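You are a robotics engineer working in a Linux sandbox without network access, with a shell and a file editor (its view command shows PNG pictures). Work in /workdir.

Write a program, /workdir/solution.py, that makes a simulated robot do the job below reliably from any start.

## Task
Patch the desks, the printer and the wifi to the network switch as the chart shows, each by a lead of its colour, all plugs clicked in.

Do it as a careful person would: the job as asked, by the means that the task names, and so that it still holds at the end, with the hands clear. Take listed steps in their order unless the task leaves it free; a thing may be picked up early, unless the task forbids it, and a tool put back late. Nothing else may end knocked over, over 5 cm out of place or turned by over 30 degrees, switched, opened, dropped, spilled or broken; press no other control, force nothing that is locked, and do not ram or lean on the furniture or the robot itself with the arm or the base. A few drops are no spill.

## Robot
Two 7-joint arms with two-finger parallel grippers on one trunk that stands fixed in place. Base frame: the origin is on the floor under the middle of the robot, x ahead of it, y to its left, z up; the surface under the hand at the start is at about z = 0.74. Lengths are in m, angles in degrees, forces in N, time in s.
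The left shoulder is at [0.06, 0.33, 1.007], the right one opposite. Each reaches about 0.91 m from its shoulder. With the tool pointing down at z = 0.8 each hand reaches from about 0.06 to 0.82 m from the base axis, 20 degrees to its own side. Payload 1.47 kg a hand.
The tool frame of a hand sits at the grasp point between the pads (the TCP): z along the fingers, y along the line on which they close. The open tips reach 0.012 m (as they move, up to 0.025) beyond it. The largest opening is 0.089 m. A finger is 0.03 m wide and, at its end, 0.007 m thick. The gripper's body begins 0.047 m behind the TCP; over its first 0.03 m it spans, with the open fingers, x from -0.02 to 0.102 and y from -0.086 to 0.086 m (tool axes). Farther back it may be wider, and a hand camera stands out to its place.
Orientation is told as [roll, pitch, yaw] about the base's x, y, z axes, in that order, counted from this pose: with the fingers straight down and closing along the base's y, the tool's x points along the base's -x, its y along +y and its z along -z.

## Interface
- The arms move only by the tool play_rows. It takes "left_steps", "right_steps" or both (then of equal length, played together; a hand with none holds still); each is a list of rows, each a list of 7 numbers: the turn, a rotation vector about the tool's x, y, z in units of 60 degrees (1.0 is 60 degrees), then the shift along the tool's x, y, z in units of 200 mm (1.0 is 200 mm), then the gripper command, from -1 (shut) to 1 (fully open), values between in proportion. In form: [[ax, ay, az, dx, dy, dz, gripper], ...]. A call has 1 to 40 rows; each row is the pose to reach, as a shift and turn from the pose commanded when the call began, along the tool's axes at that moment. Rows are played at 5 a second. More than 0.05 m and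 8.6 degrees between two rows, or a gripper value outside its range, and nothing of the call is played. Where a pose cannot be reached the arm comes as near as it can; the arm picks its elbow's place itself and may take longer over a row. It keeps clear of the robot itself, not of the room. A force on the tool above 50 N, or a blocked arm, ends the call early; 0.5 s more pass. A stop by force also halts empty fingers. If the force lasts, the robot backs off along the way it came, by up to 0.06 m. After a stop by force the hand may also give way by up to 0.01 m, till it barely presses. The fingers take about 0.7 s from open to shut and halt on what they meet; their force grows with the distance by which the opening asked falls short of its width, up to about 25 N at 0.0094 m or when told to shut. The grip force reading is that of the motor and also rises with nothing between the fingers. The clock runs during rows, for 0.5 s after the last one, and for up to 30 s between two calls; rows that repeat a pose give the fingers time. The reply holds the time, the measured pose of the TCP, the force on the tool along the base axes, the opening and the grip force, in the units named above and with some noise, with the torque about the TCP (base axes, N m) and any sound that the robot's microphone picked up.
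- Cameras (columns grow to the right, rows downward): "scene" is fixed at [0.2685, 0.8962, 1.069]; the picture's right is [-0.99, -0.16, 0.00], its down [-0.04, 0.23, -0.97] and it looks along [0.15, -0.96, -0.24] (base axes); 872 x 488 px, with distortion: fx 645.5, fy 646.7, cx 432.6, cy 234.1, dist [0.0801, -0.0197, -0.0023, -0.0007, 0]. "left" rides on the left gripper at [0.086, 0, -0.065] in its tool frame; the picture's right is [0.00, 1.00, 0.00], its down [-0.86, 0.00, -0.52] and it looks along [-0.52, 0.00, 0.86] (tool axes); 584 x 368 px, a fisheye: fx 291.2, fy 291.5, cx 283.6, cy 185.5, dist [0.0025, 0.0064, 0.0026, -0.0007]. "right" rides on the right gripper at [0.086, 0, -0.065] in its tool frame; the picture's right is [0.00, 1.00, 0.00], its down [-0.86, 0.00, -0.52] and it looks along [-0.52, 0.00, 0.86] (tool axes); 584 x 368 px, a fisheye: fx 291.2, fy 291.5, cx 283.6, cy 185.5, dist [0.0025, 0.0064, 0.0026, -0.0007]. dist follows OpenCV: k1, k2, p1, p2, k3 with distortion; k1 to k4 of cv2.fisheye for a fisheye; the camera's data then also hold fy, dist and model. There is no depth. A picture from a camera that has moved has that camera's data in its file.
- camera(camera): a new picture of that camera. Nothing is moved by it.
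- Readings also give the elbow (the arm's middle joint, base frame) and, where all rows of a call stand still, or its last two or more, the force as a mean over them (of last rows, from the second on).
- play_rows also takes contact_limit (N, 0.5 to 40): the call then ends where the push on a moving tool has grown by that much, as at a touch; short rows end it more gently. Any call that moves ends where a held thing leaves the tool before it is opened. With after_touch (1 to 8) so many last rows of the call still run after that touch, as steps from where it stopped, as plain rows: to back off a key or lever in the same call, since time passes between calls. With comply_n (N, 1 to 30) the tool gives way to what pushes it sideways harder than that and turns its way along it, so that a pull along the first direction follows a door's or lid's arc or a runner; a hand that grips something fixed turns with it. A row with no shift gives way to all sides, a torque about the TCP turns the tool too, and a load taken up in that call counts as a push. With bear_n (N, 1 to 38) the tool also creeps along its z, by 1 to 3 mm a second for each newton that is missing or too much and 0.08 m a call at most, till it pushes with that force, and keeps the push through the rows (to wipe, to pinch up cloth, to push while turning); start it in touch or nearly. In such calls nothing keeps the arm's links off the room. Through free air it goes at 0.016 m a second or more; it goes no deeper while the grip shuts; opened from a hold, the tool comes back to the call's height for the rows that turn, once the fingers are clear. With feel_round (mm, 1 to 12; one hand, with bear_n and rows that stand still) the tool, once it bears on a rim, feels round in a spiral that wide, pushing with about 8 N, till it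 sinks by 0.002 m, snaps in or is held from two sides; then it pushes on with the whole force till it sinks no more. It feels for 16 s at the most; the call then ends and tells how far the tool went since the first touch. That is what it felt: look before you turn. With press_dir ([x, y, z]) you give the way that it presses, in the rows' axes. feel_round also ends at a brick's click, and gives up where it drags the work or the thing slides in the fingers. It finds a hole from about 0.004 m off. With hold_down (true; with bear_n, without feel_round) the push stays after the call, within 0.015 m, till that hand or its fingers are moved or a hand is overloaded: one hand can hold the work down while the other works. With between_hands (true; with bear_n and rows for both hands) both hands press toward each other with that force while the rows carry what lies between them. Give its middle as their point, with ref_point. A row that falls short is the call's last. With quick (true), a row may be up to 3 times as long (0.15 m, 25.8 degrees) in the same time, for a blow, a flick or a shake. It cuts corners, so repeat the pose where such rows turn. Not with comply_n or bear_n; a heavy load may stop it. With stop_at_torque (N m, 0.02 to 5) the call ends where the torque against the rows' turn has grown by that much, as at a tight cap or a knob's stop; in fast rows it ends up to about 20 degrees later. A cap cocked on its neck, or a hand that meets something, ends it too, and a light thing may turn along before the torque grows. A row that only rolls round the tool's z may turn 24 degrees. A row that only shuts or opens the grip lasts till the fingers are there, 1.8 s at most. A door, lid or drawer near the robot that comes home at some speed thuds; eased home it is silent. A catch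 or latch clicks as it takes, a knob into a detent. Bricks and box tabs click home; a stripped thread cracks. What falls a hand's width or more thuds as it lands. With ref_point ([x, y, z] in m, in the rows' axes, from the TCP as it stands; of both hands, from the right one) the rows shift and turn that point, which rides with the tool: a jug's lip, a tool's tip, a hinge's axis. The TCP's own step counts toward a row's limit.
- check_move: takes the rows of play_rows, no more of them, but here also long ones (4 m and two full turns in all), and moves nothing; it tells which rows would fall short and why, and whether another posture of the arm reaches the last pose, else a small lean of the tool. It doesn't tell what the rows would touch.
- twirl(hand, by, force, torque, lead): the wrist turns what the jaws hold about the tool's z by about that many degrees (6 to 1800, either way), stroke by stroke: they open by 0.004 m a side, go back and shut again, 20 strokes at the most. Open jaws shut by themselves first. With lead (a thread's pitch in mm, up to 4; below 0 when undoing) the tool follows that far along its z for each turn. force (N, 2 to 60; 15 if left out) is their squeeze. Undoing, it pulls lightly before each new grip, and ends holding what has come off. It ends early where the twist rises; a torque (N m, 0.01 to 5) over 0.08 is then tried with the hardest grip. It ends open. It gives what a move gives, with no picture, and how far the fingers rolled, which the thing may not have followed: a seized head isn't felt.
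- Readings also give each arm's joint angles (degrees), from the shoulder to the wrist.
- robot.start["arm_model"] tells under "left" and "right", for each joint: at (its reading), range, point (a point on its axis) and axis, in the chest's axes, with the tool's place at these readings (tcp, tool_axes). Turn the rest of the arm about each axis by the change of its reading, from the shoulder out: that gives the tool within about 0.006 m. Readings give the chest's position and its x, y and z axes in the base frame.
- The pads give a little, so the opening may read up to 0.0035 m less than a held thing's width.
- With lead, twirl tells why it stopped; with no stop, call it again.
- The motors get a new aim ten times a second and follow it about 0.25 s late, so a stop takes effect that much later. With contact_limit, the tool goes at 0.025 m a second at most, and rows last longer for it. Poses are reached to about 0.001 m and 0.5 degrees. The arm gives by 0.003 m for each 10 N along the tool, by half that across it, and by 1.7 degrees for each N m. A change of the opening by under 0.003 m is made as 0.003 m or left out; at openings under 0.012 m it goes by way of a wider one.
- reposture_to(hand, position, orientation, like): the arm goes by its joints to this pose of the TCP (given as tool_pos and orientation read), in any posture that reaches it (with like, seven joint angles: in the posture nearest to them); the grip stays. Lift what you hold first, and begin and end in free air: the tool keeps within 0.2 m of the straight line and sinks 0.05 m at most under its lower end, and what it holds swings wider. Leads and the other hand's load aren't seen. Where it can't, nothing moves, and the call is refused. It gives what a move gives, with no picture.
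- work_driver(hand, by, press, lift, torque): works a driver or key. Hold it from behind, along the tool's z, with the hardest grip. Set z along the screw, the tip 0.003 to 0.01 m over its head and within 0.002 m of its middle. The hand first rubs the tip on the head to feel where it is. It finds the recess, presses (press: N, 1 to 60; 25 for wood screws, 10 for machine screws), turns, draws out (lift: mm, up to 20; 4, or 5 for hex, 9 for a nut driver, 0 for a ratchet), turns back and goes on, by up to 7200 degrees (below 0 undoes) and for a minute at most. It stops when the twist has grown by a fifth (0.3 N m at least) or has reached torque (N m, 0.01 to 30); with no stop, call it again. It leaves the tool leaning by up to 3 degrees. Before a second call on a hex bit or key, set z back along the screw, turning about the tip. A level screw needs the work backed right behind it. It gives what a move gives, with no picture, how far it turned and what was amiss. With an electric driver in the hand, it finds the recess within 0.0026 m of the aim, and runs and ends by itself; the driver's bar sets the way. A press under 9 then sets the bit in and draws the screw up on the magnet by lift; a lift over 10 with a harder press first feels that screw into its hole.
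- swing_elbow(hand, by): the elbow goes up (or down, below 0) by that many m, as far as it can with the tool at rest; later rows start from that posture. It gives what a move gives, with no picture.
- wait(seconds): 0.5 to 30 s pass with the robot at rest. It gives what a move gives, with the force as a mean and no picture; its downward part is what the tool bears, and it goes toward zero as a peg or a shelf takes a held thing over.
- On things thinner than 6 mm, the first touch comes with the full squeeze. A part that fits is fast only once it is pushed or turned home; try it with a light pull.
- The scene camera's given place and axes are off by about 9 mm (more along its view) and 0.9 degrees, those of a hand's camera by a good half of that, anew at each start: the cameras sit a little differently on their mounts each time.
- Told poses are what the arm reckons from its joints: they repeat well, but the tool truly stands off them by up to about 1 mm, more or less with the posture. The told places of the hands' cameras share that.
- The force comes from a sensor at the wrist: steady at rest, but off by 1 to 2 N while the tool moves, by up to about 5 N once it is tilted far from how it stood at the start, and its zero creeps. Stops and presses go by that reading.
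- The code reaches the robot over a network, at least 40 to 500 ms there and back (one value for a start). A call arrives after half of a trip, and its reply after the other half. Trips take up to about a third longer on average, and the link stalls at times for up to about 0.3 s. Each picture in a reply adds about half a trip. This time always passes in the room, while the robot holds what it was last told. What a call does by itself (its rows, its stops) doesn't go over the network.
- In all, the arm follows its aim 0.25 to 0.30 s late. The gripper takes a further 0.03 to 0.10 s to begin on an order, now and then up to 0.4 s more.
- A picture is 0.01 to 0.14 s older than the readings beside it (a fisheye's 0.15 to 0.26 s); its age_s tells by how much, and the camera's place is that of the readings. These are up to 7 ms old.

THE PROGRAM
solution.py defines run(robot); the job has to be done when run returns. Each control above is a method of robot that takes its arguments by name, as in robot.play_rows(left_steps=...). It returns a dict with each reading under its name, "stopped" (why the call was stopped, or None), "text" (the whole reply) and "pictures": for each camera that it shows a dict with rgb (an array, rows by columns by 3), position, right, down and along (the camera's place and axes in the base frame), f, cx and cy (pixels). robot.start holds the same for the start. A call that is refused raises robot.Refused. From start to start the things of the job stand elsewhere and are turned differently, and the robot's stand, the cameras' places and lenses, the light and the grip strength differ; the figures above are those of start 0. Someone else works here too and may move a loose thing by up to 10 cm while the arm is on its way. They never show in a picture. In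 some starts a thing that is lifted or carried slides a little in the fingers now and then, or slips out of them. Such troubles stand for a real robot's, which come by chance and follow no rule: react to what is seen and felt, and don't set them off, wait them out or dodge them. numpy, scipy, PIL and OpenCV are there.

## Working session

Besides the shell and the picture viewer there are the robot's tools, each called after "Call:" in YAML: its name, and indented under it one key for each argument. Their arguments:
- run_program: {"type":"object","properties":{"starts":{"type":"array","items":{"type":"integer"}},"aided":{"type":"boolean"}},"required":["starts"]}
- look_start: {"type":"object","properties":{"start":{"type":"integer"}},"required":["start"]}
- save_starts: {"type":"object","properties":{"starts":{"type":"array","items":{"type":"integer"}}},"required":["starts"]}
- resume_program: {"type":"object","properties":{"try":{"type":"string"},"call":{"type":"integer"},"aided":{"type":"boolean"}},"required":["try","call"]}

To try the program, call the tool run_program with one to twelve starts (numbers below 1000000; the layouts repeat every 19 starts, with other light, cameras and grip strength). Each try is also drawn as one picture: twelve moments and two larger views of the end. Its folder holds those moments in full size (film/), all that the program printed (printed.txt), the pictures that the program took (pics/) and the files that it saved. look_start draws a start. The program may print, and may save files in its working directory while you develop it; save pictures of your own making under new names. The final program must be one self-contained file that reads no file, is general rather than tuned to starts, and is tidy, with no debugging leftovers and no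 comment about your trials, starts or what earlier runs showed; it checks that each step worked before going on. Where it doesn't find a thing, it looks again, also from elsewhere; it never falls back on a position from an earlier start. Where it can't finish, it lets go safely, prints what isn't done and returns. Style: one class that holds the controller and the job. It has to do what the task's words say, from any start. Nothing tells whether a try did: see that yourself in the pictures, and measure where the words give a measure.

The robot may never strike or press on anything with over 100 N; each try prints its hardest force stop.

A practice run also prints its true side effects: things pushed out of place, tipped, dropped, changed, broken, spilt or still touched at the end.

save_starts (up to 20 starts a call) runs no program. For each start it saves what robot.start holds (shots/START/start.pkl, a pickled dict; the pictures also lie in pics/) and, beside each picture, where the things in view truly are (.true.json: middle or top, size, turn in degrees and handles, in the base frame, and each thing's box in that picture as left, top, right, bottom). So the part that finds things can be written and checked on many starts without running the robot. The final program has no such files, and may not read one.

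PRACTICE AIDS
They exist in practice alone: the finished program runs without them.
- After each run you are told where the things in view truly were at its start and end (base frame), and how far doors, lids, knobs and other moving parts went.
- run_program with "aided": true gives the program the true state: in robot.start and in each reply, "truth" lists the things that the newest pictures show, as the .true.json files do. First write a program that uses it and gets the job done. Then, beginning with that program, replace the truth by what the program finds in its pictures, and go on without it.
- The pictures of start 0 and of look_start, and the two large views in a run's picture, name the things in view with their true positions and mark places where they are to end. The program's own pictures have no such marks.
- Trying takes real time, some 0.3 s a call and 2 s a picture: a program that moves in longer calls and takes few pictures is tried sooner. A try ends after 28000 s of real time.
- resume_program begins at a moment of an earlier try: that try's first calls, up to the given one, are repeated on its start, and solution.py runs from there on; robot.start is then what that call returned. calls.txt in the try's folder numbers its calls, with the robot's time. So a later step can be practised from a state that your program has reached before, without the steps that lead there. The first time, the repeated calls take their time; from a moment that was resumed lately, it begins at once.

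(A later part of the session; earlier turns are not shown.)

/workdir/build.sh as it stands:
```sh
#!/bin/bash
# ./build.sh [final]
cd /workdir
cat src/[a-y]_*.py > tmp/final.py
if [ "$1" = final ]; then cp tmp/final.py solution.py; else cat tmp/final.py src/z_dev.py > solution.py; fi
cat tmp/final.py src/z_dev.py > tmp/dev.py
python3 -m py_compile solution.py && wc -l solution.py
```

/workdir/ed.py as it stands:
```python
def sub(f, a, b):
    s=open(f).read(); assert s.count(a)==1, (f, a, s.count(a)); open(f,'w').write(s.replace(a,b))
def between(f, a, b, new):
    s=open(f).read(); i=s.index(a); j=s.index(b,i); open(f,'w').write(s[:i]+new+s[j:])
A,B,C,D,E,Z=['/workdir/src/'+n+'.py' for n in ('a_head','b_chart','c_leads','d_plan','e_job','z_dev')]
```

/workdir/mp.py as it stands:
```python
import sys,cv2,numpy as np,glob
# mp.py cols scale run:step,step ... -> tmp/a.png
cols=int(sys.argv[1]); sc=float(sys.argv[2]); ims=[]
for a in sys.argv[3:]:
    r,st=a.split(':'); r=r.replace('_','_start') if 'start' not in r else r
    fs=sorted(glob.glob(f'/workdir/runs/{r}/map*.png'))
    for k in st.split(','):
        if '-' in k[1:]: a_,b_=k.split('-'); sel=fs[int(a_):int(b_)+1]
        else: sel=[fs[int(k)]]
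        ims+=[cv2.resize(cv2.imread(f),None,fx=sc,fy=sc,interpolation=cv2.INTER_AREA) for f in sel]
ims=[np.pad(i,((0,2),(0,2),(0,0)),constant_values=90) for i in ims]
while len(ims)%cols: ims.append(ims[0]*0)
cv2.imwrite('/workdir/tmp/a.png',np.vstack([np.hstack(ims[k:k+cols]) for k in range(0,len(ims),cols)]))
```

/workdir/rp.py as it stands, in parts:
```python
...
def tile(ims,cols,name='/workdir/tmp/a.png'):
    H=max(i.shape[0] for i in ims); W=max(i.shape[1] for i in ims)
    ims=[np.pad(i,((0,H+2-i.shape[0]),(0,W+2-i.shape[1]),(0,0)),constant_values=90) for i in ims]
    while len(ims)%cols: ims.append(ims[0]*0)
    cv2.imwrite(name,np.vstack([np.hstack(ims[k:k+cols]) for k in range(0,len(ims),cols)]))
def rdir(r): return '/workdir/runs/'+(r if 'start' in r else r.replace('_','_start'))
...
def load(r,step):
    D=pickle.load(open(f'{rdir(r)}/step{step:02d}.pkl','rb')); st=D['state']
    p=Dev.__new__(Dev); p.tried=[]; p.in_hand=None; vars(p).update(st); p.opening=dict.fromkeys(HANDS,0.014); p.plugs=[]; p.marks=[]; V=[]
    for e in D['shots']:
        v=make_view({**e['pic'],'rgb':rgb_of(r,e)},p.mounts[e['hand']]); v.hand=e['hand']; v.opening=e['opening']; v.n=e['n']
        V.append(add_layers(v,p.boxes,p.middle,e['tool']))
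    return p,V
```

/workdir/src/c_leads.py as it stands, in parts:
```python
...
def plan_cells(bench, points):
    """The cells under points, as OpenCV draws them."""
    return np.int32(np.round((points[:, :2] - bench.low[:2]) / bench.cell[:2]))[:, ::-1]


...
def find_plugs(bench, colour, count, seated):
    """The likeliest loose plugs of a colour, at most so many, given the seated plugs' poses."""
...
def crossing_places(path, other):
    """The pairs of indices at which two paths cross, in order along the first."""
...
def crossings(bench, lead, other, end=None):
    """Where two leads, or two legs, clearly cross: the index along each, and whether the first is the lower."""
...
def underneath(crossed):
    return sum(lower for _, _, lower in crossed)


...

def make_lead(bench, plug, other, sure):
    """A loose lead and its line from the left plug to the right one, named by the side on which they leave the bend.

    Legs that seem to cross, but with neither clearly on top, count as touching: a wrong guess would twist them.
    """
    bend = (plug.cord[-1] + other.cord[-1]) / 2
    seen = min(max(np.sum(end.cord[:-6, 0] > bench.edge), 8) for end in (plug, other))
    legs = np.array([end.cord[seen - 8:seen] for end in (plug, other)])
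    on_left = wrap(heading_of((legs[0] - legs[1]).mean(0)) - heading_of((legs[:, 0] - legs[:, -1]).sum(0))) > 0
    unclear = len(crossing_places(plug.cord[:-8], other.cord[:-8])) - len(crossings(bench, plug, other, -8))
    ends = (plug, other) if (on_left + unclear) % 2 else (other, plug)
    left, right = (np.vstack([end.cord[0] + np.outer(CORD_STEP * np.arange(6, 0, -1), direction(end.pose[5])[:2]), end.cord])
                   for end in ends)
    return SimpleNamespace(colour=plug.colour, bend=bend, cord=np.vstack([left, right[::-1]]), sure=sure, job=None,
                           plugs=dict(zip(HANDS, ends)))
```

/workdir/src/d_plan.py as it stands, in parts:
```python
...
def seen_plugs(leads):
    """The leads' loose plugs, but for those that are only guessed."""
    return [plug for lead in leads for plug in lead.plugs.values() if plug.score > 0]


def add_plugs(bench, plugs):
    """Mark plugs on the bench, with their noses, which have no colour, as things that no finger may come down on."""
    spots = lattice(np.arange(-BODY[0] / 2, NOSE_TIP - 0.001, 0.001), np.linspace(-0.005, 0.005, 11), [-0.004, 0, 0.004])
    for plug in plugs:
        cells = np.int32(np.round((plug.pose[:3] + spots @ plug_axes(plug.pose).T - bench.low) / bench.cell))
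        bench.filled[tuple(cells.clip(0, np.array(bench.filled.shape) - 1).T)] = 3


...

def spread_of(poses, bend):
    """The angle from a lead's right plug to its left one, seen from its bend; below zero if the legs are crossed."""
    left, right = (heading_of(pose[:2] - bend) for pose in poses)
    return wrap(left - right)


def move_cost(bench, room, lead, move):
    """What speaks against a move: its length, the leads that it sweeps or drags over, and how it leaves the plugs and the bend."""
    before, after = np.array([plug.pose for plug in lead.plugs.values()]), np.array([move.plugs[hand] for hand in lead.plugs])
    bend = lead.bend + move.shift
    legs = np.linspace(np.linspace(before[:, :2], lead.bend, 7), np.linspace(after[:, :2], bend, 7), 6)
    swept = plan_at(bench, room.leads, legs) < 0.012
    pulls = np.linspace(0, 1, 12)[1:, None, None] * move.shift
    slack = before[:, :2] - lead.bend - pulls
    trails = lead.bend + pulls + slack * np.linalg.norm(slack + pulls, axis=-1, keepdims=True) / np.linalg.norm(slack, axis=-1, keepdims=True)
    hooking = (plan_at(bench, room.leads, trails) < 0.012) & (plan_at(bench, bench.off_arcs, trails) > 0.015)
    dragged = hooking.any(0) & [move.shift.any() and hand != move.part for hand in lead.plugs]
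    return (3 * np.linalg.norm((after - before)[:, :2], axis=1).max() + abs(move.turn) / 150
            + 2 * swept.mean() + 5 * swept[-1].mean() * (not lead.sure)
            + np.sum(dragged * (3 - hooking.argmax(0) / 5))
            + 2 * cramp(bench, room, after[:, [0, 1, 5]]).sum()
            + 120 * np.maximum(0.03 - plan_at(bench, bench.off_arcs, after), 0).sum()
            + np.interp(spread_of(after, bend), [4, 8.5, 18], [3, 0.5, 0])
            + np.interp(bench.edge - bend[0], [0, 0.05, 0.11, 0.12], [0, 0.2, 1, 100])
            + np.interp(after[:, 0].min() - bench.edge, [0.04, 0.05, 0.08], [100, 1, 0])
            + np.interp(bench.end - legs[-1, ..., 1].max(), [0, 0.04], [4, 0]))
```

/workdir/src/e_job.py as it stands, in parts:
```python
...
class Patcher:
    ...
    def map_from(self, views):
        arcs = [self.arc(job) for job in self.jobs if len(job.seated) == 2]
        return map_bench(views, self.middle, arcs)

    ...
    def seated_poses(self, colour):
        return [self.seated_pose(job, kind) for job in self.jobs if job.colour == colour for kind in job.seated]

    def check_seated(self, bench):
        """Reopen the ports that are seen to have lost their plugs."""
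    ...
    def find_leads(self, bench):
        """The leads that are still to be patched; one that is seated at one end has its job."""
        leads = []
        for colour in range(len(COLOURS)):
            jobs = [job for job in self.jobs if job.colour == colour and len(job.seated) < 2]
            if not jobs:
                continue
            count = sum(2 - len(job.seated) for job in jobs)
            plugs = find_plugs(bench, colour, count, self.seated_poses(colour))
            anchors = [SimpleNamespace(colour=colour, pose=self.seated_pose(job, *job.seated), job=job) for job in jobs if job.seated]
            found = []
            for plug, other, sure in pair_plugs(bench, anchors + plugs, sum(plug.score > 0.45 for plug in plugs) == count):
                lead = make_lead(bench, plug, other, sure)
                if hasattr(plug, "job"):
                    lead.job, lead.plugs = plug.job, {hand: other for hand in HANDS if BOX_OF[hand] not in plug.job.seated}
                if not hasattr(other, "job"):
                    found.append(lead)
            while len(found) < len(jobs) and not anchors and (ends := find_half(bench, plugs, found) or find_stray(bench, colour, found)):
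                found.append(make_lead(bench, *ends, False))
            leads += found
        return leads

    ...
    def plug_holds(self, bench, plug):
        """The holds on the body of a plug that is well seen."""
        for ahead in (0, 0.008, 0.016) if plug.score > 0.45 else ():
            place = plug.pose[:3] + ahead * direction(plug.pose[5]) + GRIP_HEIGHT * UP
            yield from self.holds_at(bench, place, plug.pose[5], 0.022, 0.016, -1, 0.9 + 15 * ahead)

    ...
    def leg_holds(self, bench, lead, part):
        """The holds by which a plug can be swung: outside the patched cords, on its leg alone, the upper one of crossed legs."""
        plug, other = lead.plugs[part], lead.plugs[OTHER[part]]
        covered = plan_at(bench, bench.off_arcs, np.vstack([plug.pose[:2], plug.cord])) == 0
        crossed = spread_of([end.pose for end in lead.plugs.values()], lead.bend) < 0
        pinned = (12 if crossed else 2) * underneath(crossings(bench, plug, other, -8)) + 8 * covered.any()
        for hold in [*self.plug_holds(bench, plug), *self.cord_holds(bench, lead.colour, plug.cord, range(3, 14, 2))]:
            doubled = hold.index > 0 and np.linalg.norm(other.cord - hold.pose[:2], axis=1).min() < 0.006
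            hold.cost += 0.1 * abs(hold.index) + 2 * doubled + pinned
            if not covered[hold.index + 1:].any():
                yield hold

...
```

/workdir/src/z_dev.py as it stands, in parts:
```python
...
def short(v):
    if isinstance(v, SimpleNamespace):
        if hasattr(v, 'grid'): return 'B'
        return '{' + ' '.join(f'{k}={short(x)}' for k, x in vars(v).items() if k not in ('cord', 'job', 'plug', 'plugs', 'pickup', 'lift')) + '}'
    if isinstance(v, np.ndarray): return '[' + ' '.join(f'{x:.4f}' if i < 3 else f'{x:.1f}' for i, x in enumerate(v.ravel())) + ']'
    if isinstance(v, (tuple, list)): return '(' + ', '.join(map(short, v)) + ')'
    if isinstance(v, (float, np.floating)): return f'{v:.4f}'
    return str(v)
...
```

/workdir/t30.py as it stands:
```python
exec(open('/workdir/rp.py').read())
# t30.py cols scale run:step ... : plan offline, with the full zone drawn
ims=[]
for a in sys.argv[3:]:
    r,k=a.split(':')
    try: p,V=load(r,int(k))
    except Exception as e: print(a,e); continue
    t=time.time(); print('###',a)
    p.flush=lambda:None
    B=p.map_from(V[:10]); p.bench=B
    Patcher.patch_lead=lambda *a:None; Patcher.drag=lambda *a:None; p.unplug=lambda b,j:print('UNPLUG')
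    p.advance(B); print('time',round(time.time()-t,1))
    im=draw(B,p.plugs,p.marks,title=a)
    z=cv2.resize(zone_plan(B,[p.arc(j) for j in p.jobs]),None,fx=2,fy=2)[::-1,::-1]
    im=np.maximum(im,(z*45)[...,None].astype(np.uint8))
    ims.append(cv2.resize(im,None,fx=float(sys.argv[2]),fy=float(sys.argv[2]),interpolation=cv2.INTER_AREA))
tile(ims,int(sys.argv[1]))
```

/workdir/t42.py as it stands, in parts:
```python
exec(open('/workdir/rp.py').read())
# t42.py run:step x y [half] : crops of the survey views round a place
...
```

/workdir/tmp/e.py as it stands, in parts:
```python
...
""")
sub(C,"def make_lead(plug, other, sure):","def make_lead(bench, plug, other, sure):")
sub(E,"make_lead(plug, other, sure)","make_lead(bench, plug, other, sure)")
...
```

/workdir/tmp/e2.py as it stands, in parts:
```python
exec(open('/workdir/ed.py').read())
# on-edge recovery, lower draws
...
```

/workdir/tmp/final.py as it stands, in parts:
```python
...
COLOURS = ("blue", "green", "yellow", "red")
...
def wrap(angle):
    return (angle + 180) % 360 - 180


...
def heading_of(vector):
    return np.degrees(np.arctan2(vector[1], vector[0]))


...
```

View /workdir/tmp/a.png

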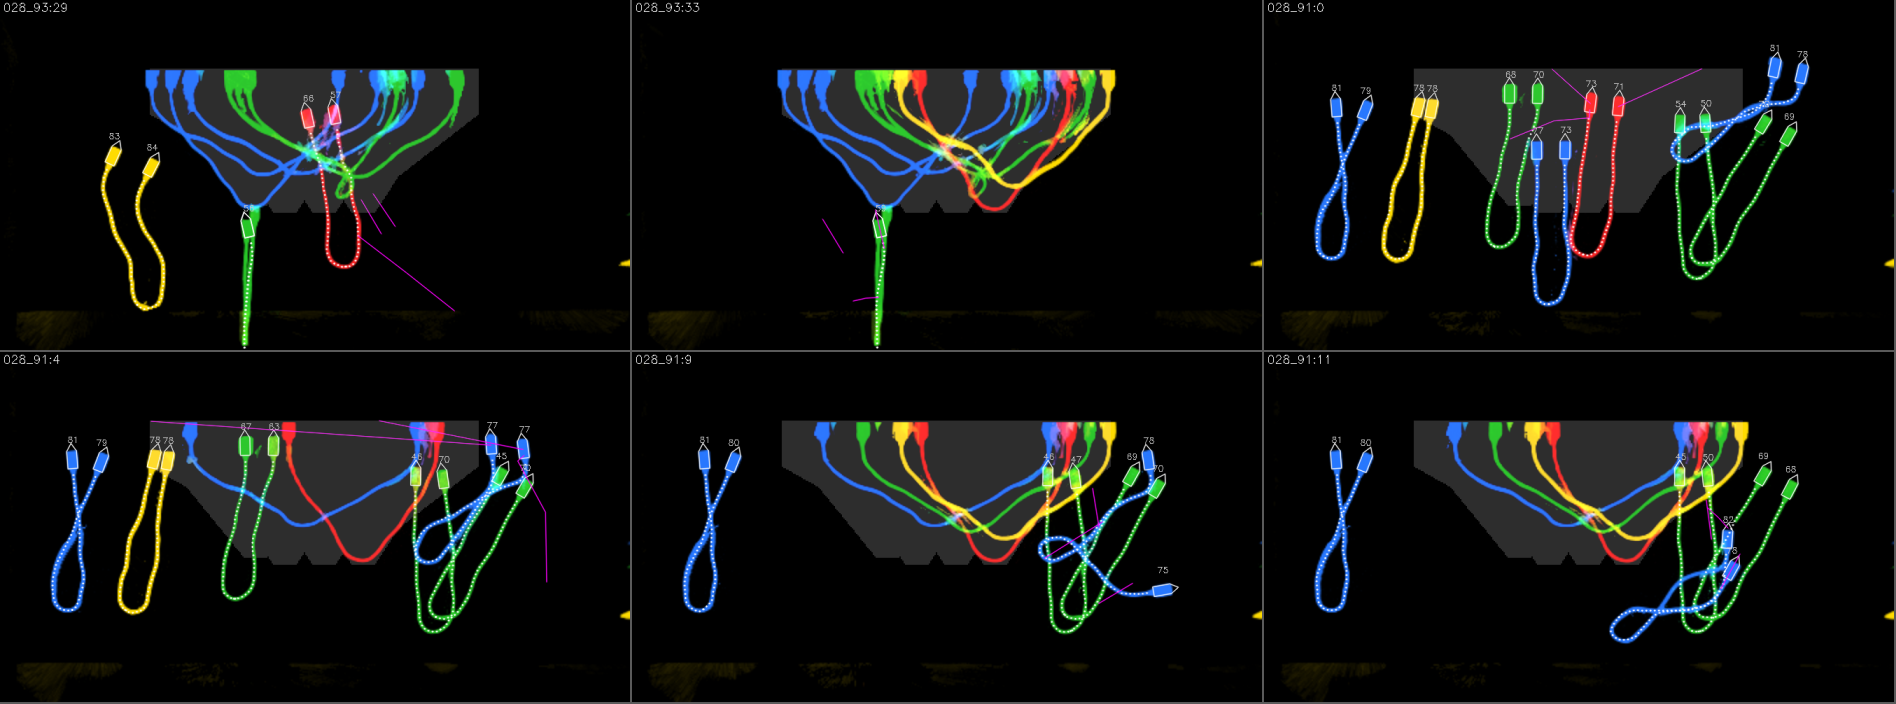

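```bash
cd /workdir && cat > t43.py <<'EOF'
exec(open('/workdir/rp.py').read())
r,k=sys.argv[1].split(':'); p,V=load(r,int(k)); B=p.map_from(V[:10]); L=p.find_leads(B); add_plugs(B,seen_plugs(L))
l=L[0]; print(short(l.plugs['left']))
for q in find_plugs(B,l.colour,3,p.seated_poses(l.colour)): print(short(q))
seen=set()
for h in sorted(p.leg_holds(B,l,'left'),key=lambda h:h.cost):
    key=(h.index,round(h.pose[0],3) if h.index<0 else 0)
    if key not in seen: seen.add(key); print(short(h))
g=B.grid[...,l.colour]; i0,j0=plan_cells(B,l.plugs['left'].pose[None])[0][::-1]
ims=[cv2.resize(np.uint8(255*g[i0+d,j0+12:j0-12:-1,::-1].T.clip(0,1)),(120,150),interpolation=cv2.INTER_NEAREST)[...,None].repeat(3,2) for d in range(20,-60,-5)]
tile(ims,8)
EOF
python3 t43.py 028_93:33
```

```text
  pairs green False 0 [0.59, 0.35]
{colour=1 pose=[0.4713 0.1946 0.7495 0.0 -3.5 13.1] score=0.5855}
{colour=1 pose=[0.4713 0.1946 0.7495 0.0 -3.5 13.1] score=0.5855}
{colour=1 pose=[0.3846 0.1966 0.7463 0.0 2.6 6.5] score=0.3482}
{colour=1 pose=[0.3542 0.1936 0.7483 0.0 -4.4 -169.6] score=0.2516}
{hand=left pose=[0.3727 0.1957 0.7659 0.0 0.0 -6.4] opening=0.0140 core=0.0080 index=13 cost=4.6183}
{hand=left pose=[0.3966 0.1943 0.7689 0.0 0.0 -10.9] opening=0.0200 core=0.0080 index=9 cost=5.2728}
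{hand=left pose=[0.4089 0.1944 0.7684 0.0 0.0 -10.9] opening=0.0140 core=0.0080 index=7 cost=5.4995}
{hand=left pose=[0.4206 0.1922 0.7681 0.0 0.0 -9.4] opening=0.0140 core=0.0080 index=5 cost=6.2124}
{hand=left pose=[0.3844 0.1941 0.7670 0.0 0.0 -9.4] opening=0.0140 core=0.0080 index=11 cost=6.4543}
{hand=left pose=[0.4321 0.1906 0.7680 0.0 0.0 -1.9] opening=0.0140 core=0.0080 index=3 cost=8.0634}
{hand=left pose=[0.4713 0.1946 0.7730 0.0 0.0 13.1] opening=0.0220 core=0.0160 index=-1 cost=9.9176}
{hand=left pose=[0.4791 0.1964 0.7730 0.0 0.0 13.1] opening=0.0220 core=0.0160 index=-1 cost=18.2744}
{hand=left pose=[0.4869 0.1983 0.7730 0.0 0.0 13.1] opening=0.0220 core=0.0160 index=-1 cost=27.9394}
```

View /workdir/tmp/a.png

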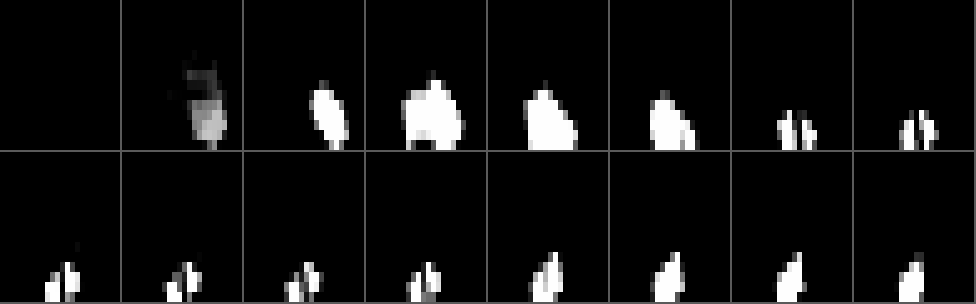

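```bash
cd /workdir && cat > tmp/e3.py <<'EOF'
exec(open('/workdir/ed.py').read())
sub(E,"for ahead in (0, 0.008, 0.016) if","for ahead in (0, 0.008, 0.016, -0.008, -0.016) if")
sub(E,"0.9 + 15 * ahead)","0.9 + 15 * abs(ahead))")
sub(E,"+ 2 * doubled +","+ 3 * doubled +")
EOF
python3 tmp/e3.py && python3 t43.py 028_93:33 | tail -12 | head -5; ./build.sh; grep "== step \(29\|33\)" runs/028_start93/out.txt; echo "/workdir/runs/028_start93 9" > resume.txt
```

```text
{colour=1 pose=[0.3542 0.1936 0.7483 0.0 -4.4 -169.6] score=0.2516}
{hand=left pose=[0.4557 0.1910 0.7730 0.0 0.0 13.1] opening=0.0220 core=0.0160 index=-1 cost=1.5762}
{hand=left pose=[0.4635 0.1928 0.7730 0.0 0.0 13.1] opening=0.0220 core=0.0160 index=-1 cost=3.7126}
{hand=left pose=[0.3727 0.1957 0.7659 0.0 0.0 -6.4] opening=0.0140 core=0.0080 index=13 cost=5.6183}
{hand=left pose=[0.3966 0.1943 0.7689 0.0 0.0 -10.9] opening=0.0200 core=0.0080 index=9 cost=6.2728}
1861 solution.py
== step 29 call 1128 t=2314.3 real=3191 cpu=307 seated=10
== step 33 call 1338 t=2738.4 real=3744 cpu=341 seated=14
```

```bash
cd /workdir && cat > t44.py <<'EOF'
exec(open('/workdir/rp.py').read())
import re,io,contextlib
# regression of lead finding against the logs
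for r in sys.argv[1:]:
    S=open(rdir(r)+'/out.txt').read().split('== step ')[1:]
    for k,s in enumerate(S[:-1]):
        try: p,V=load(r,k)
        except Exception: continue
        with contextlib.redirect_stdout(io.StringIO()):
            B=p.map_from(V[:10]); p.check_seated(B); L=p.find_leads(B)
        old=re.findall(r'  lead (\w+) .*sure=(\w+)',s)
        o=[]
        for l in L:
            if len(l.plugs)==2 and l.plugs['left'] is not l.plugs['right']:
                a,b=l.plugs.values(); n=len(crossing_places(a.cord[:-8],b.cord[:-8])); c=len(crossings(B,a,b,-8))
                if n: o.append(f'{COLOURS[l.colour][0]}{l.bend[1]:.2f}:{n}/{c}')
        print(r,k,'need',sum(len(j.seated)<2 for j in p.jobs),'old',len(old),sum(x=='True' for _,x in old),'new',len(L),sum(bool(l.sure) for l in L),*o,flush=True)
EOF
nohup python3 t44.py 028_77 028_79 028_80 028_81 028_83 028_84 028_85 028_89 028_91 028_93 028_1914 027_59 027_63 027_68 027_73 027_75 > tmp/t44.txt 2>&1 &
echo started
```

```text
started
```

Call:
resume_program:
  try: "028_start93"
  call: 1338

```text
start 93: the program ran to its end; ended at 3184 s after 239 calls; force stops 0; side effects: none; picture: runs/029_start93/film.png
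truly, at the start (base frame, m): blue patch lead middle [0.427, 0.137, 0.743]; blue plug middle [0.554, 0.145, 0.746], turned -95.0 degrees; blue plug middle [0.55, 0.105, 0.746], turned -95.0 degrees; blue patch lead middle [0.46, -0.111, 0.744]; blue plug middle [0.587, -0.093, 0.746], turned -89.0 degrees; blue plug middle [0.584, -0.132, 0.746], turned -92.0 degrees; blue patch lead middle [0.416, 0.455, 0.743]; blue plug middle [0.532, 0.404, 0.746], turned -123.0 degrees; blue plug middle [0.51, 0.37, 0.746], turned -123.0 degrees; green patch lead middle [0.494, -0.006, 0.743]; green plug middle [0.621, -0.003, 0.746], turned -98.0 degrees; green plug middle [0.616, -0.043, 0.746], turned -98.0 degrees; green patch lead middle [0.501, 0.178, 0.743]; green plug middle [0.62, 0.193, 0.746], turned -78.0 degrees; green plug middle [0.628, 0.154, 0.746], turned -79.0 degrees; green patch lead middle [0.461, -0.166, 0.744]
truly, at the end (base frame, m): blue patch lead middle [0.6, 0.17, 0.763]; blue plug middle [0.688, 0.333, 0.78], turned -88.0 degrees; blue plug middle [0.688, 0.008, 0.78], turned -92.0 degrees; blue patch lead middle [0.6, 0.115, 0.761]; blue plug middle [0.688, 0.277, 0.78], turned -88.0 degrees; blue plug middle [0.688, -0.048, 0.78], turned -92.0 degrees; blue patch lead middle [0.58, 0.185, 0.761]; blue plug middle [0.688, 0.305, 0.78], turned -88.0 degrees; blue plug middle [0.688, 0.064, 0.78], turned -92.0 degrees; green patch lead middle [0.589, 0.075, 0.766]; green plug middle [0.688, 0.193, 0.78], turned 92.0 degrees; green plug middle [0.688, -0.02, 0.78], turned 88.0 degrees; green patch lead middle [0.578, 0.129, 0.767]; green plug middle [0.688, 0.036, 0.78], turned 90.0 degrees; green plug middle [0.688, 0.249, 0.78], turned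 90.0 degrees; green patch lead middle [0.598, 0.054, 0.76]
END steps=4 seated=16 t=3184.0 real=553 cpu=31
```

```bash
cd /workdir; python3 sm.py 029_93; python3 mp.py 3 0.6 029_93:0-4; wc -l tmp/t44.txt; awk '$6!=$9 || $7!=$10 || $9<$4 || NF>10' tmp/t44.txt | cut -c1-90 | head -70
```

```text
##### 029_93
0 s14 miss:g swinglG lk-1(0.46,0.19)>(0.45,0.25,31)c10. w12.0
1 s14 PATCHG3 R(0.49,0.18,z7,h0) w12.0 TIP_OVER NOpick LAY_ASIDE
2 s14 PATCHG3 L(0.46,0.24,z6,h2) w14.5 fp(0.49,0.19,h-16) R(0.49,0.19,z6,h-16) w12.0 TIP_OVER NOpick fp(0.44,0.26,h-22) LAY_ASIDE
3 s14 PATCHG3 R(0.45,0.24,z6,h-1) w14.5 fp(0.45,0.25,h10) L(0.45,0.25,z6,h10) w14.7 ok ok
4 s16 NOadvance END steps=4 seated=16 t=3184.0 real=553 cpu=31
322 tmp/t44.txt
028_77 0 need 8 old 8 8 new 8 8 b-0.07:1/1 y0.40:1/1
028_77 1 need 7 old 7 7 new 7 7 b-0.07:1/1 y0.40:1/1
028_77 2 need 7 old 7 7 new 7 7 b-0.07:1/0 y0.40:1/1
028_77 3 need 6 old 6 6 new 6 6 b-0.07:1/0 y0.40:1/1
028_77 4 need 5 old 5 5 new 5 5 b-0.07:1/0 y0.38:1/1
028_77 5 need 5 old 5 5 new 5 5 b-0.07:1/0 y0.38:1/1
028_77 6 need 5 old 5 5 new 5 5 b-0.07:1/0 b0.08:5/5 y0.38:1/1
028_77 7 need 5 old 5 5 new 5 5 b-0.07:1/1 y0.39:1/1
028_77 8 need 5 old 5 5 new 5 5 b-0.07:1/1 y0.39:1/1
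028_77 9 need 5 old 5 5 new 5 5 b-0.07:1/0 y0.40:1/1
028_77 10 need 4 old 4 4 new 4 4 b-0.07:1/0 y0.38:1/1
028_77 11 need 4 old 4 4 new 4 4 b-0.07:1/0 y0.40:1/1
028_77 12 need 3 old 3 3 new 3 3 b-0.07:1/1 y0.38:1/1
028_77 13 need 3 old 3 3 new 3 3 b-0.07:1/0 y0.40:1/1
028_77 14 need 2 old 2 2 new 2 2 b-0.07:1/0 y0.39:1/1
028_77 15 need 2 old 2 2 new 2 2 y0.39:1/1
028_77 16 need 1 old 1 1 new 1 1 y0.39:1/1
028_77 17 need 1 old 1 1 new 1 1 y0.53:1/1
028_80 3 need 6 old 6 6 new 6 5
028_83 0 need 8 old 8 8 new 8 8 r0.05:1/0
028_83 1 need 8 old 8 8 new 8 8 r0.05:1/0
028_83 2 need 8 old 8 8 new 8 8 r0.06:1/0
028_83 3 need 8 old 8 8 new 8 8 r0.06:1/0
028_83 4 need 7 old 7 7 new 7 7 r0.05:1/0
028_83 5 need 6 old 6 6 new 6 6 r0.06:1/1
028_83 6 need 6 old 6 6 new 6 6 r0.05:1/0
028_83 7 need 6 old 6 6 new 6 6 r0.05:1/0
028_83 8 need 5 old 5 5 new 5 5 r0.06:1/1
028_83 9 need 5 old 5 5 new 5 5 r0.05:1/1
028_83 10 need 5 old 5 5 new 5 5 r0.06:1/1
028_83 11 need 4 old 4 4 new 4 4 r0.06:1/1
028_83 12 need 4 old 4 4 new 4 4 r0.05:1/1
028_83 13 need 4 old 4 4 new 4 4 r0.06:1/0
028_83 14 need 3 old 3 3 new 3 3 r0.05:1/0
028_85 0 need 8 old 8 8 new 8 8 r0.05:1/0
028_85 1 need 7 old 7 7 new 7 7 r0.05:1/1
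028_85 2 need 7 old 7 7 new 7 7 r0.05:1/0
028_85 3 need 6 old 6 6 new 6 6 r0.05:1/0
028_89 0 need 8 old 8 8 new 8 8 g0.14:1/1
028_89 1 need 8 old 8 8 new 8 8 g0.13:1/1
028_89 11 need 3 old 3 3 new 3 3 y0.08:2/2
028_91 0 need 8 old 8 6 new 8 6 b-0.04:1/1 b0.46:1/1
028_91 1 need 7 old 7 5 new 7 5 b-0.06:2/2 b0.47:1/1 g-0.07:1/1
028_91 2 need 7 old 7 5 new 7 5 b0.47:1/1 b-0.05:2/2
028_91 3 need 6 old 6 4 new 6 4 b0.45:1/1 b-0.04:1/0
028_91 4 need 6 old 6 4 new 6 4 b0.44:1/1 b-0.05:1/0 g-0.08:1/0
028_91 5 need 6 old 6 4 new 6 4 b0.47:1/1 b-0.03:1/1 g-0.07:1/0
028_91 6 need 6 old 6 4 new 6 4 b0.47:1/1 b-0.04:1/1 g-0.07:1/0
028_91 7 need 5 old 5 3 new 5 3 b0.47:1/1
028_91 8 need 5 old 5 3 new 5 3 b0.46:1/1 b-0.04:1/1 g-0.07:1/1
028_91 9 need 4 old 4 2 new 4 2 b0.45:1/1 b-0.04:1/1
028_91 10 need 4 old 4 2 new 4 2 b0.47:1/1 b0.02:6/0
028_91 11 need 4 old 4 2 new 4 2 b0.04:4/4 b0.47:1/1
028_91 12 need 4 old 4 2 new 4 2 b0.47:1/1 b-0.00:1/1
028_91 13 need 4 old 4 2 new 4 2 b0.47:1/1 b0.10:2/2
028_91 14 need 4 old 4 2 new 4 2 b0.46:1/1 b0.10:1/1
028_91 15 need 4 old 4 2 new 4 2 b0.47:1/0 b0.19:1/1
028_91 16 need 4 old 4 2 new 4 2 b0.46:1/1 b0.20:3/3
028_91 17 need 4 old 4 4 new 4 4 b0.47:1/1 b0.20:3/3
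028_91 18 need 4 old 4 2 new 4 4 b0.46:1/1 b0.23:2/2
028_91 19 need 4 old 4 4 new 4 4 b0.47:1/1 b0.24:3/3
028_91 20 need 4 old 4 4 new 4 4 b0.46:1/1 b0.23:3/1
028_91 21 need 3 old 3 3 new 3 2 b0.45:1/1 b0.24:3/2
028_91 22 need 3 old 3 3 new 3 3 b0.47:1/1 b0.25:2/1
028_91 23 need 2 old 2 2 new 2 2 b0.47:1/1 b0.24:3/1
028_91 24 need 2 old 2 2 new 2 2 b0.27:2/2 b0.44:1/1
028_91 25 need 2 old 2 2 new 2 2 b0.28:2/2 b0.47:1/1
028_91 26 need 2 old 2 2 new 2 2 b0.27:1/1 b0.46:1/1
028_91 27 need 2 old 2 1 new 2 1 b0.28:3/2
028_91 28 need 2 old 2 2 new 2 2 b0.28:2/2
```

View /workdir/tmp/a.png

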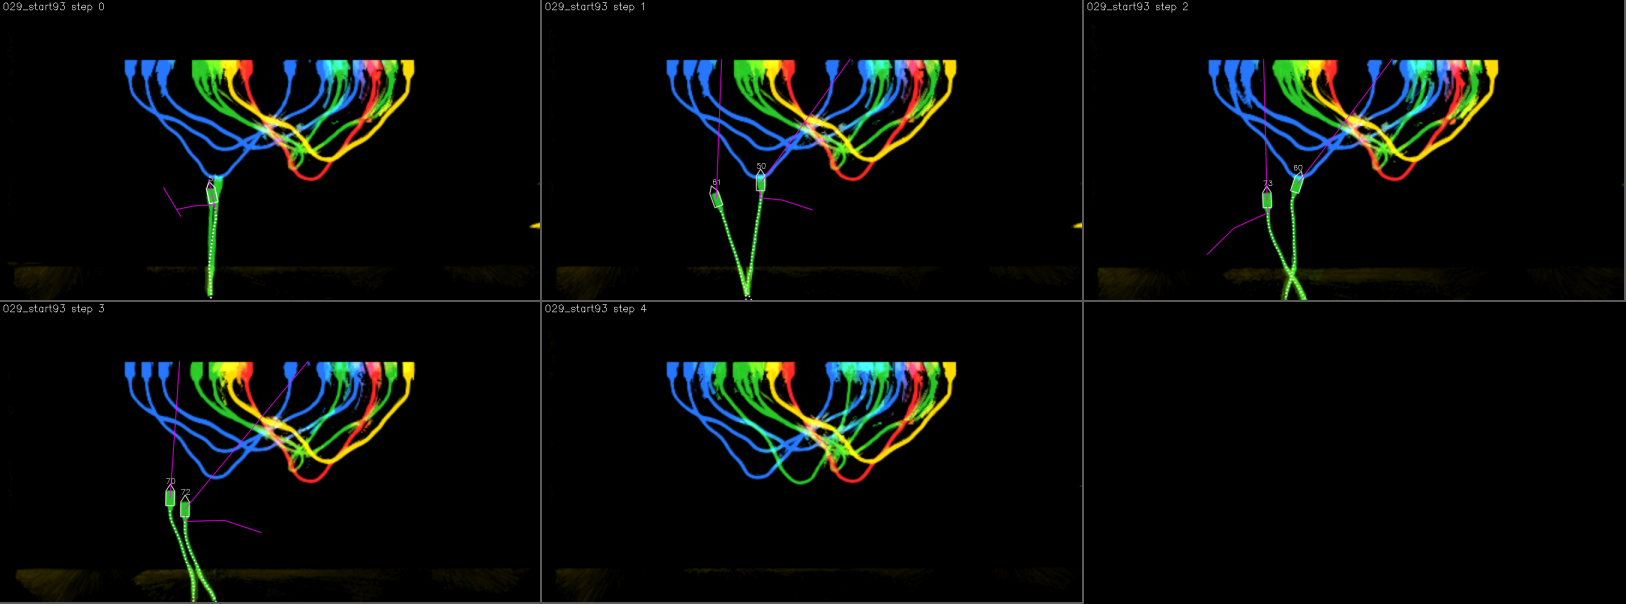

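```bash
cd /workdir && awk '$6!=$9 || $7!=$10 || $9<$4' tmp/t44.txt | cut -c1-60 | tail -22; pkill -f t44.py; cat > tmp/e4.py <<'EOF'
exec(open('/workdir/ed.py').read())
between(D,"def spread_of(","def move_cost(","")
between(C,"def make_lead(","    left, right = (np.vstack([end.cord[0]",'''def spread_of(poses, bend):
    """The angle from a lead's right plug to its left one, seen from its bend."""
    left, right = (heading_of(pose[:2] - bend) for pose in poses)
    return wrap(left - right)


def make_lead(plug, other, sure):
    """A loose lead, with a plug for each hand and its line from the left plug to the right one."""
    bend = (plug.cord[-1] + other.cord[-1]) / 2
    ends = (plug, other) if spread_of([plug.pose, other.pose], bend) > 0 else (other, plug)
''')
sub(E,"make_lead(bench, plug, other, sure)","make_lead(plug, other, sure)")
sub(E,"make_lead(bench, *ends, False)","make_lead(*ends, False)")
sub(E,"""        crossed = spread_of([end.pose for end in lead.plugs.values()], lead.bend) < 0
        pinned = (12 if crossed else 2) * underneath(""","""        pinned = 2 * underneath(""")
EOF
python3 tmp/e4.py && ./build.sh && python3 t30.py 3 0.5 028_77:14 028_77:16 028_83:14 028_91:26 028_91:5 028_91:24 | grep -E "###|PATCH|DRAG|Error|line" | cut -c1-130; cp -r src old/src_030
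```

```text
028_80 3 need 6 old 6 6 new 6 5
028_91 18 need 4 old 4 2 new 4 4 b0.46:1/1 b0.23:2/2
028_91 21 need 3 old 3 3 new 3 2 b0.45:1/1 b0.24:3/2
027_59 5 need 7 old 7 5 new 7 7
027_59 6 need 6 old 6 4 new 6 6
027_59 8 need 5 old 5 3 new 5 5
027_59 16 need 2 old 2 2 new 2 0
1853 solution.py
### 028_77:14
  DRAG swingr yellow {hold={hand=left pose=[0.4965 0.3140 0.7665 0.0 0.0 145.4] opening=0.0200 core=0.0080 index=3 cost=0.4430} ro
### 028_77:16
  DRAG draw yellow {hold={hand=left pose=[0.3707 0.3955 0.7636 0.0 0.0 159.6] opening=0.0200 core=0.0080 index=7 cost=0.2776} rout
### 028_83:14
  DRAG draw red {hold={hand=left pose=[0.3832 0.0521 0.7636 0.0 0.0 -12.1] opening=0.0140 core=0.0080 index=-3 cost=0.9837} route=
### 028_91:26
  DRAG swingr blue {hold={hand=left pose=[0.4400 0.4207 0.7685 0.0 0.0 157.9] opening=0.0140 core=0.0080 index=5 cost=3.2705} rout
### 028_91:5
  DRAG swingr blue {hold={hand=right pose=[0.3002 -0.1702 0.7661 0.0 0.0 -89.6] opening=0.0200 core=0.0080 index=3 cost=0.6286} ro
### 028_91:24
  DRAG swingr blue {hold={hand=right pose=[0.2003 0.0702 0.7697 0.0 0.0 -111.0] opening=0.0220 core=0.0160 index=-1 cost=3.5345} r
```

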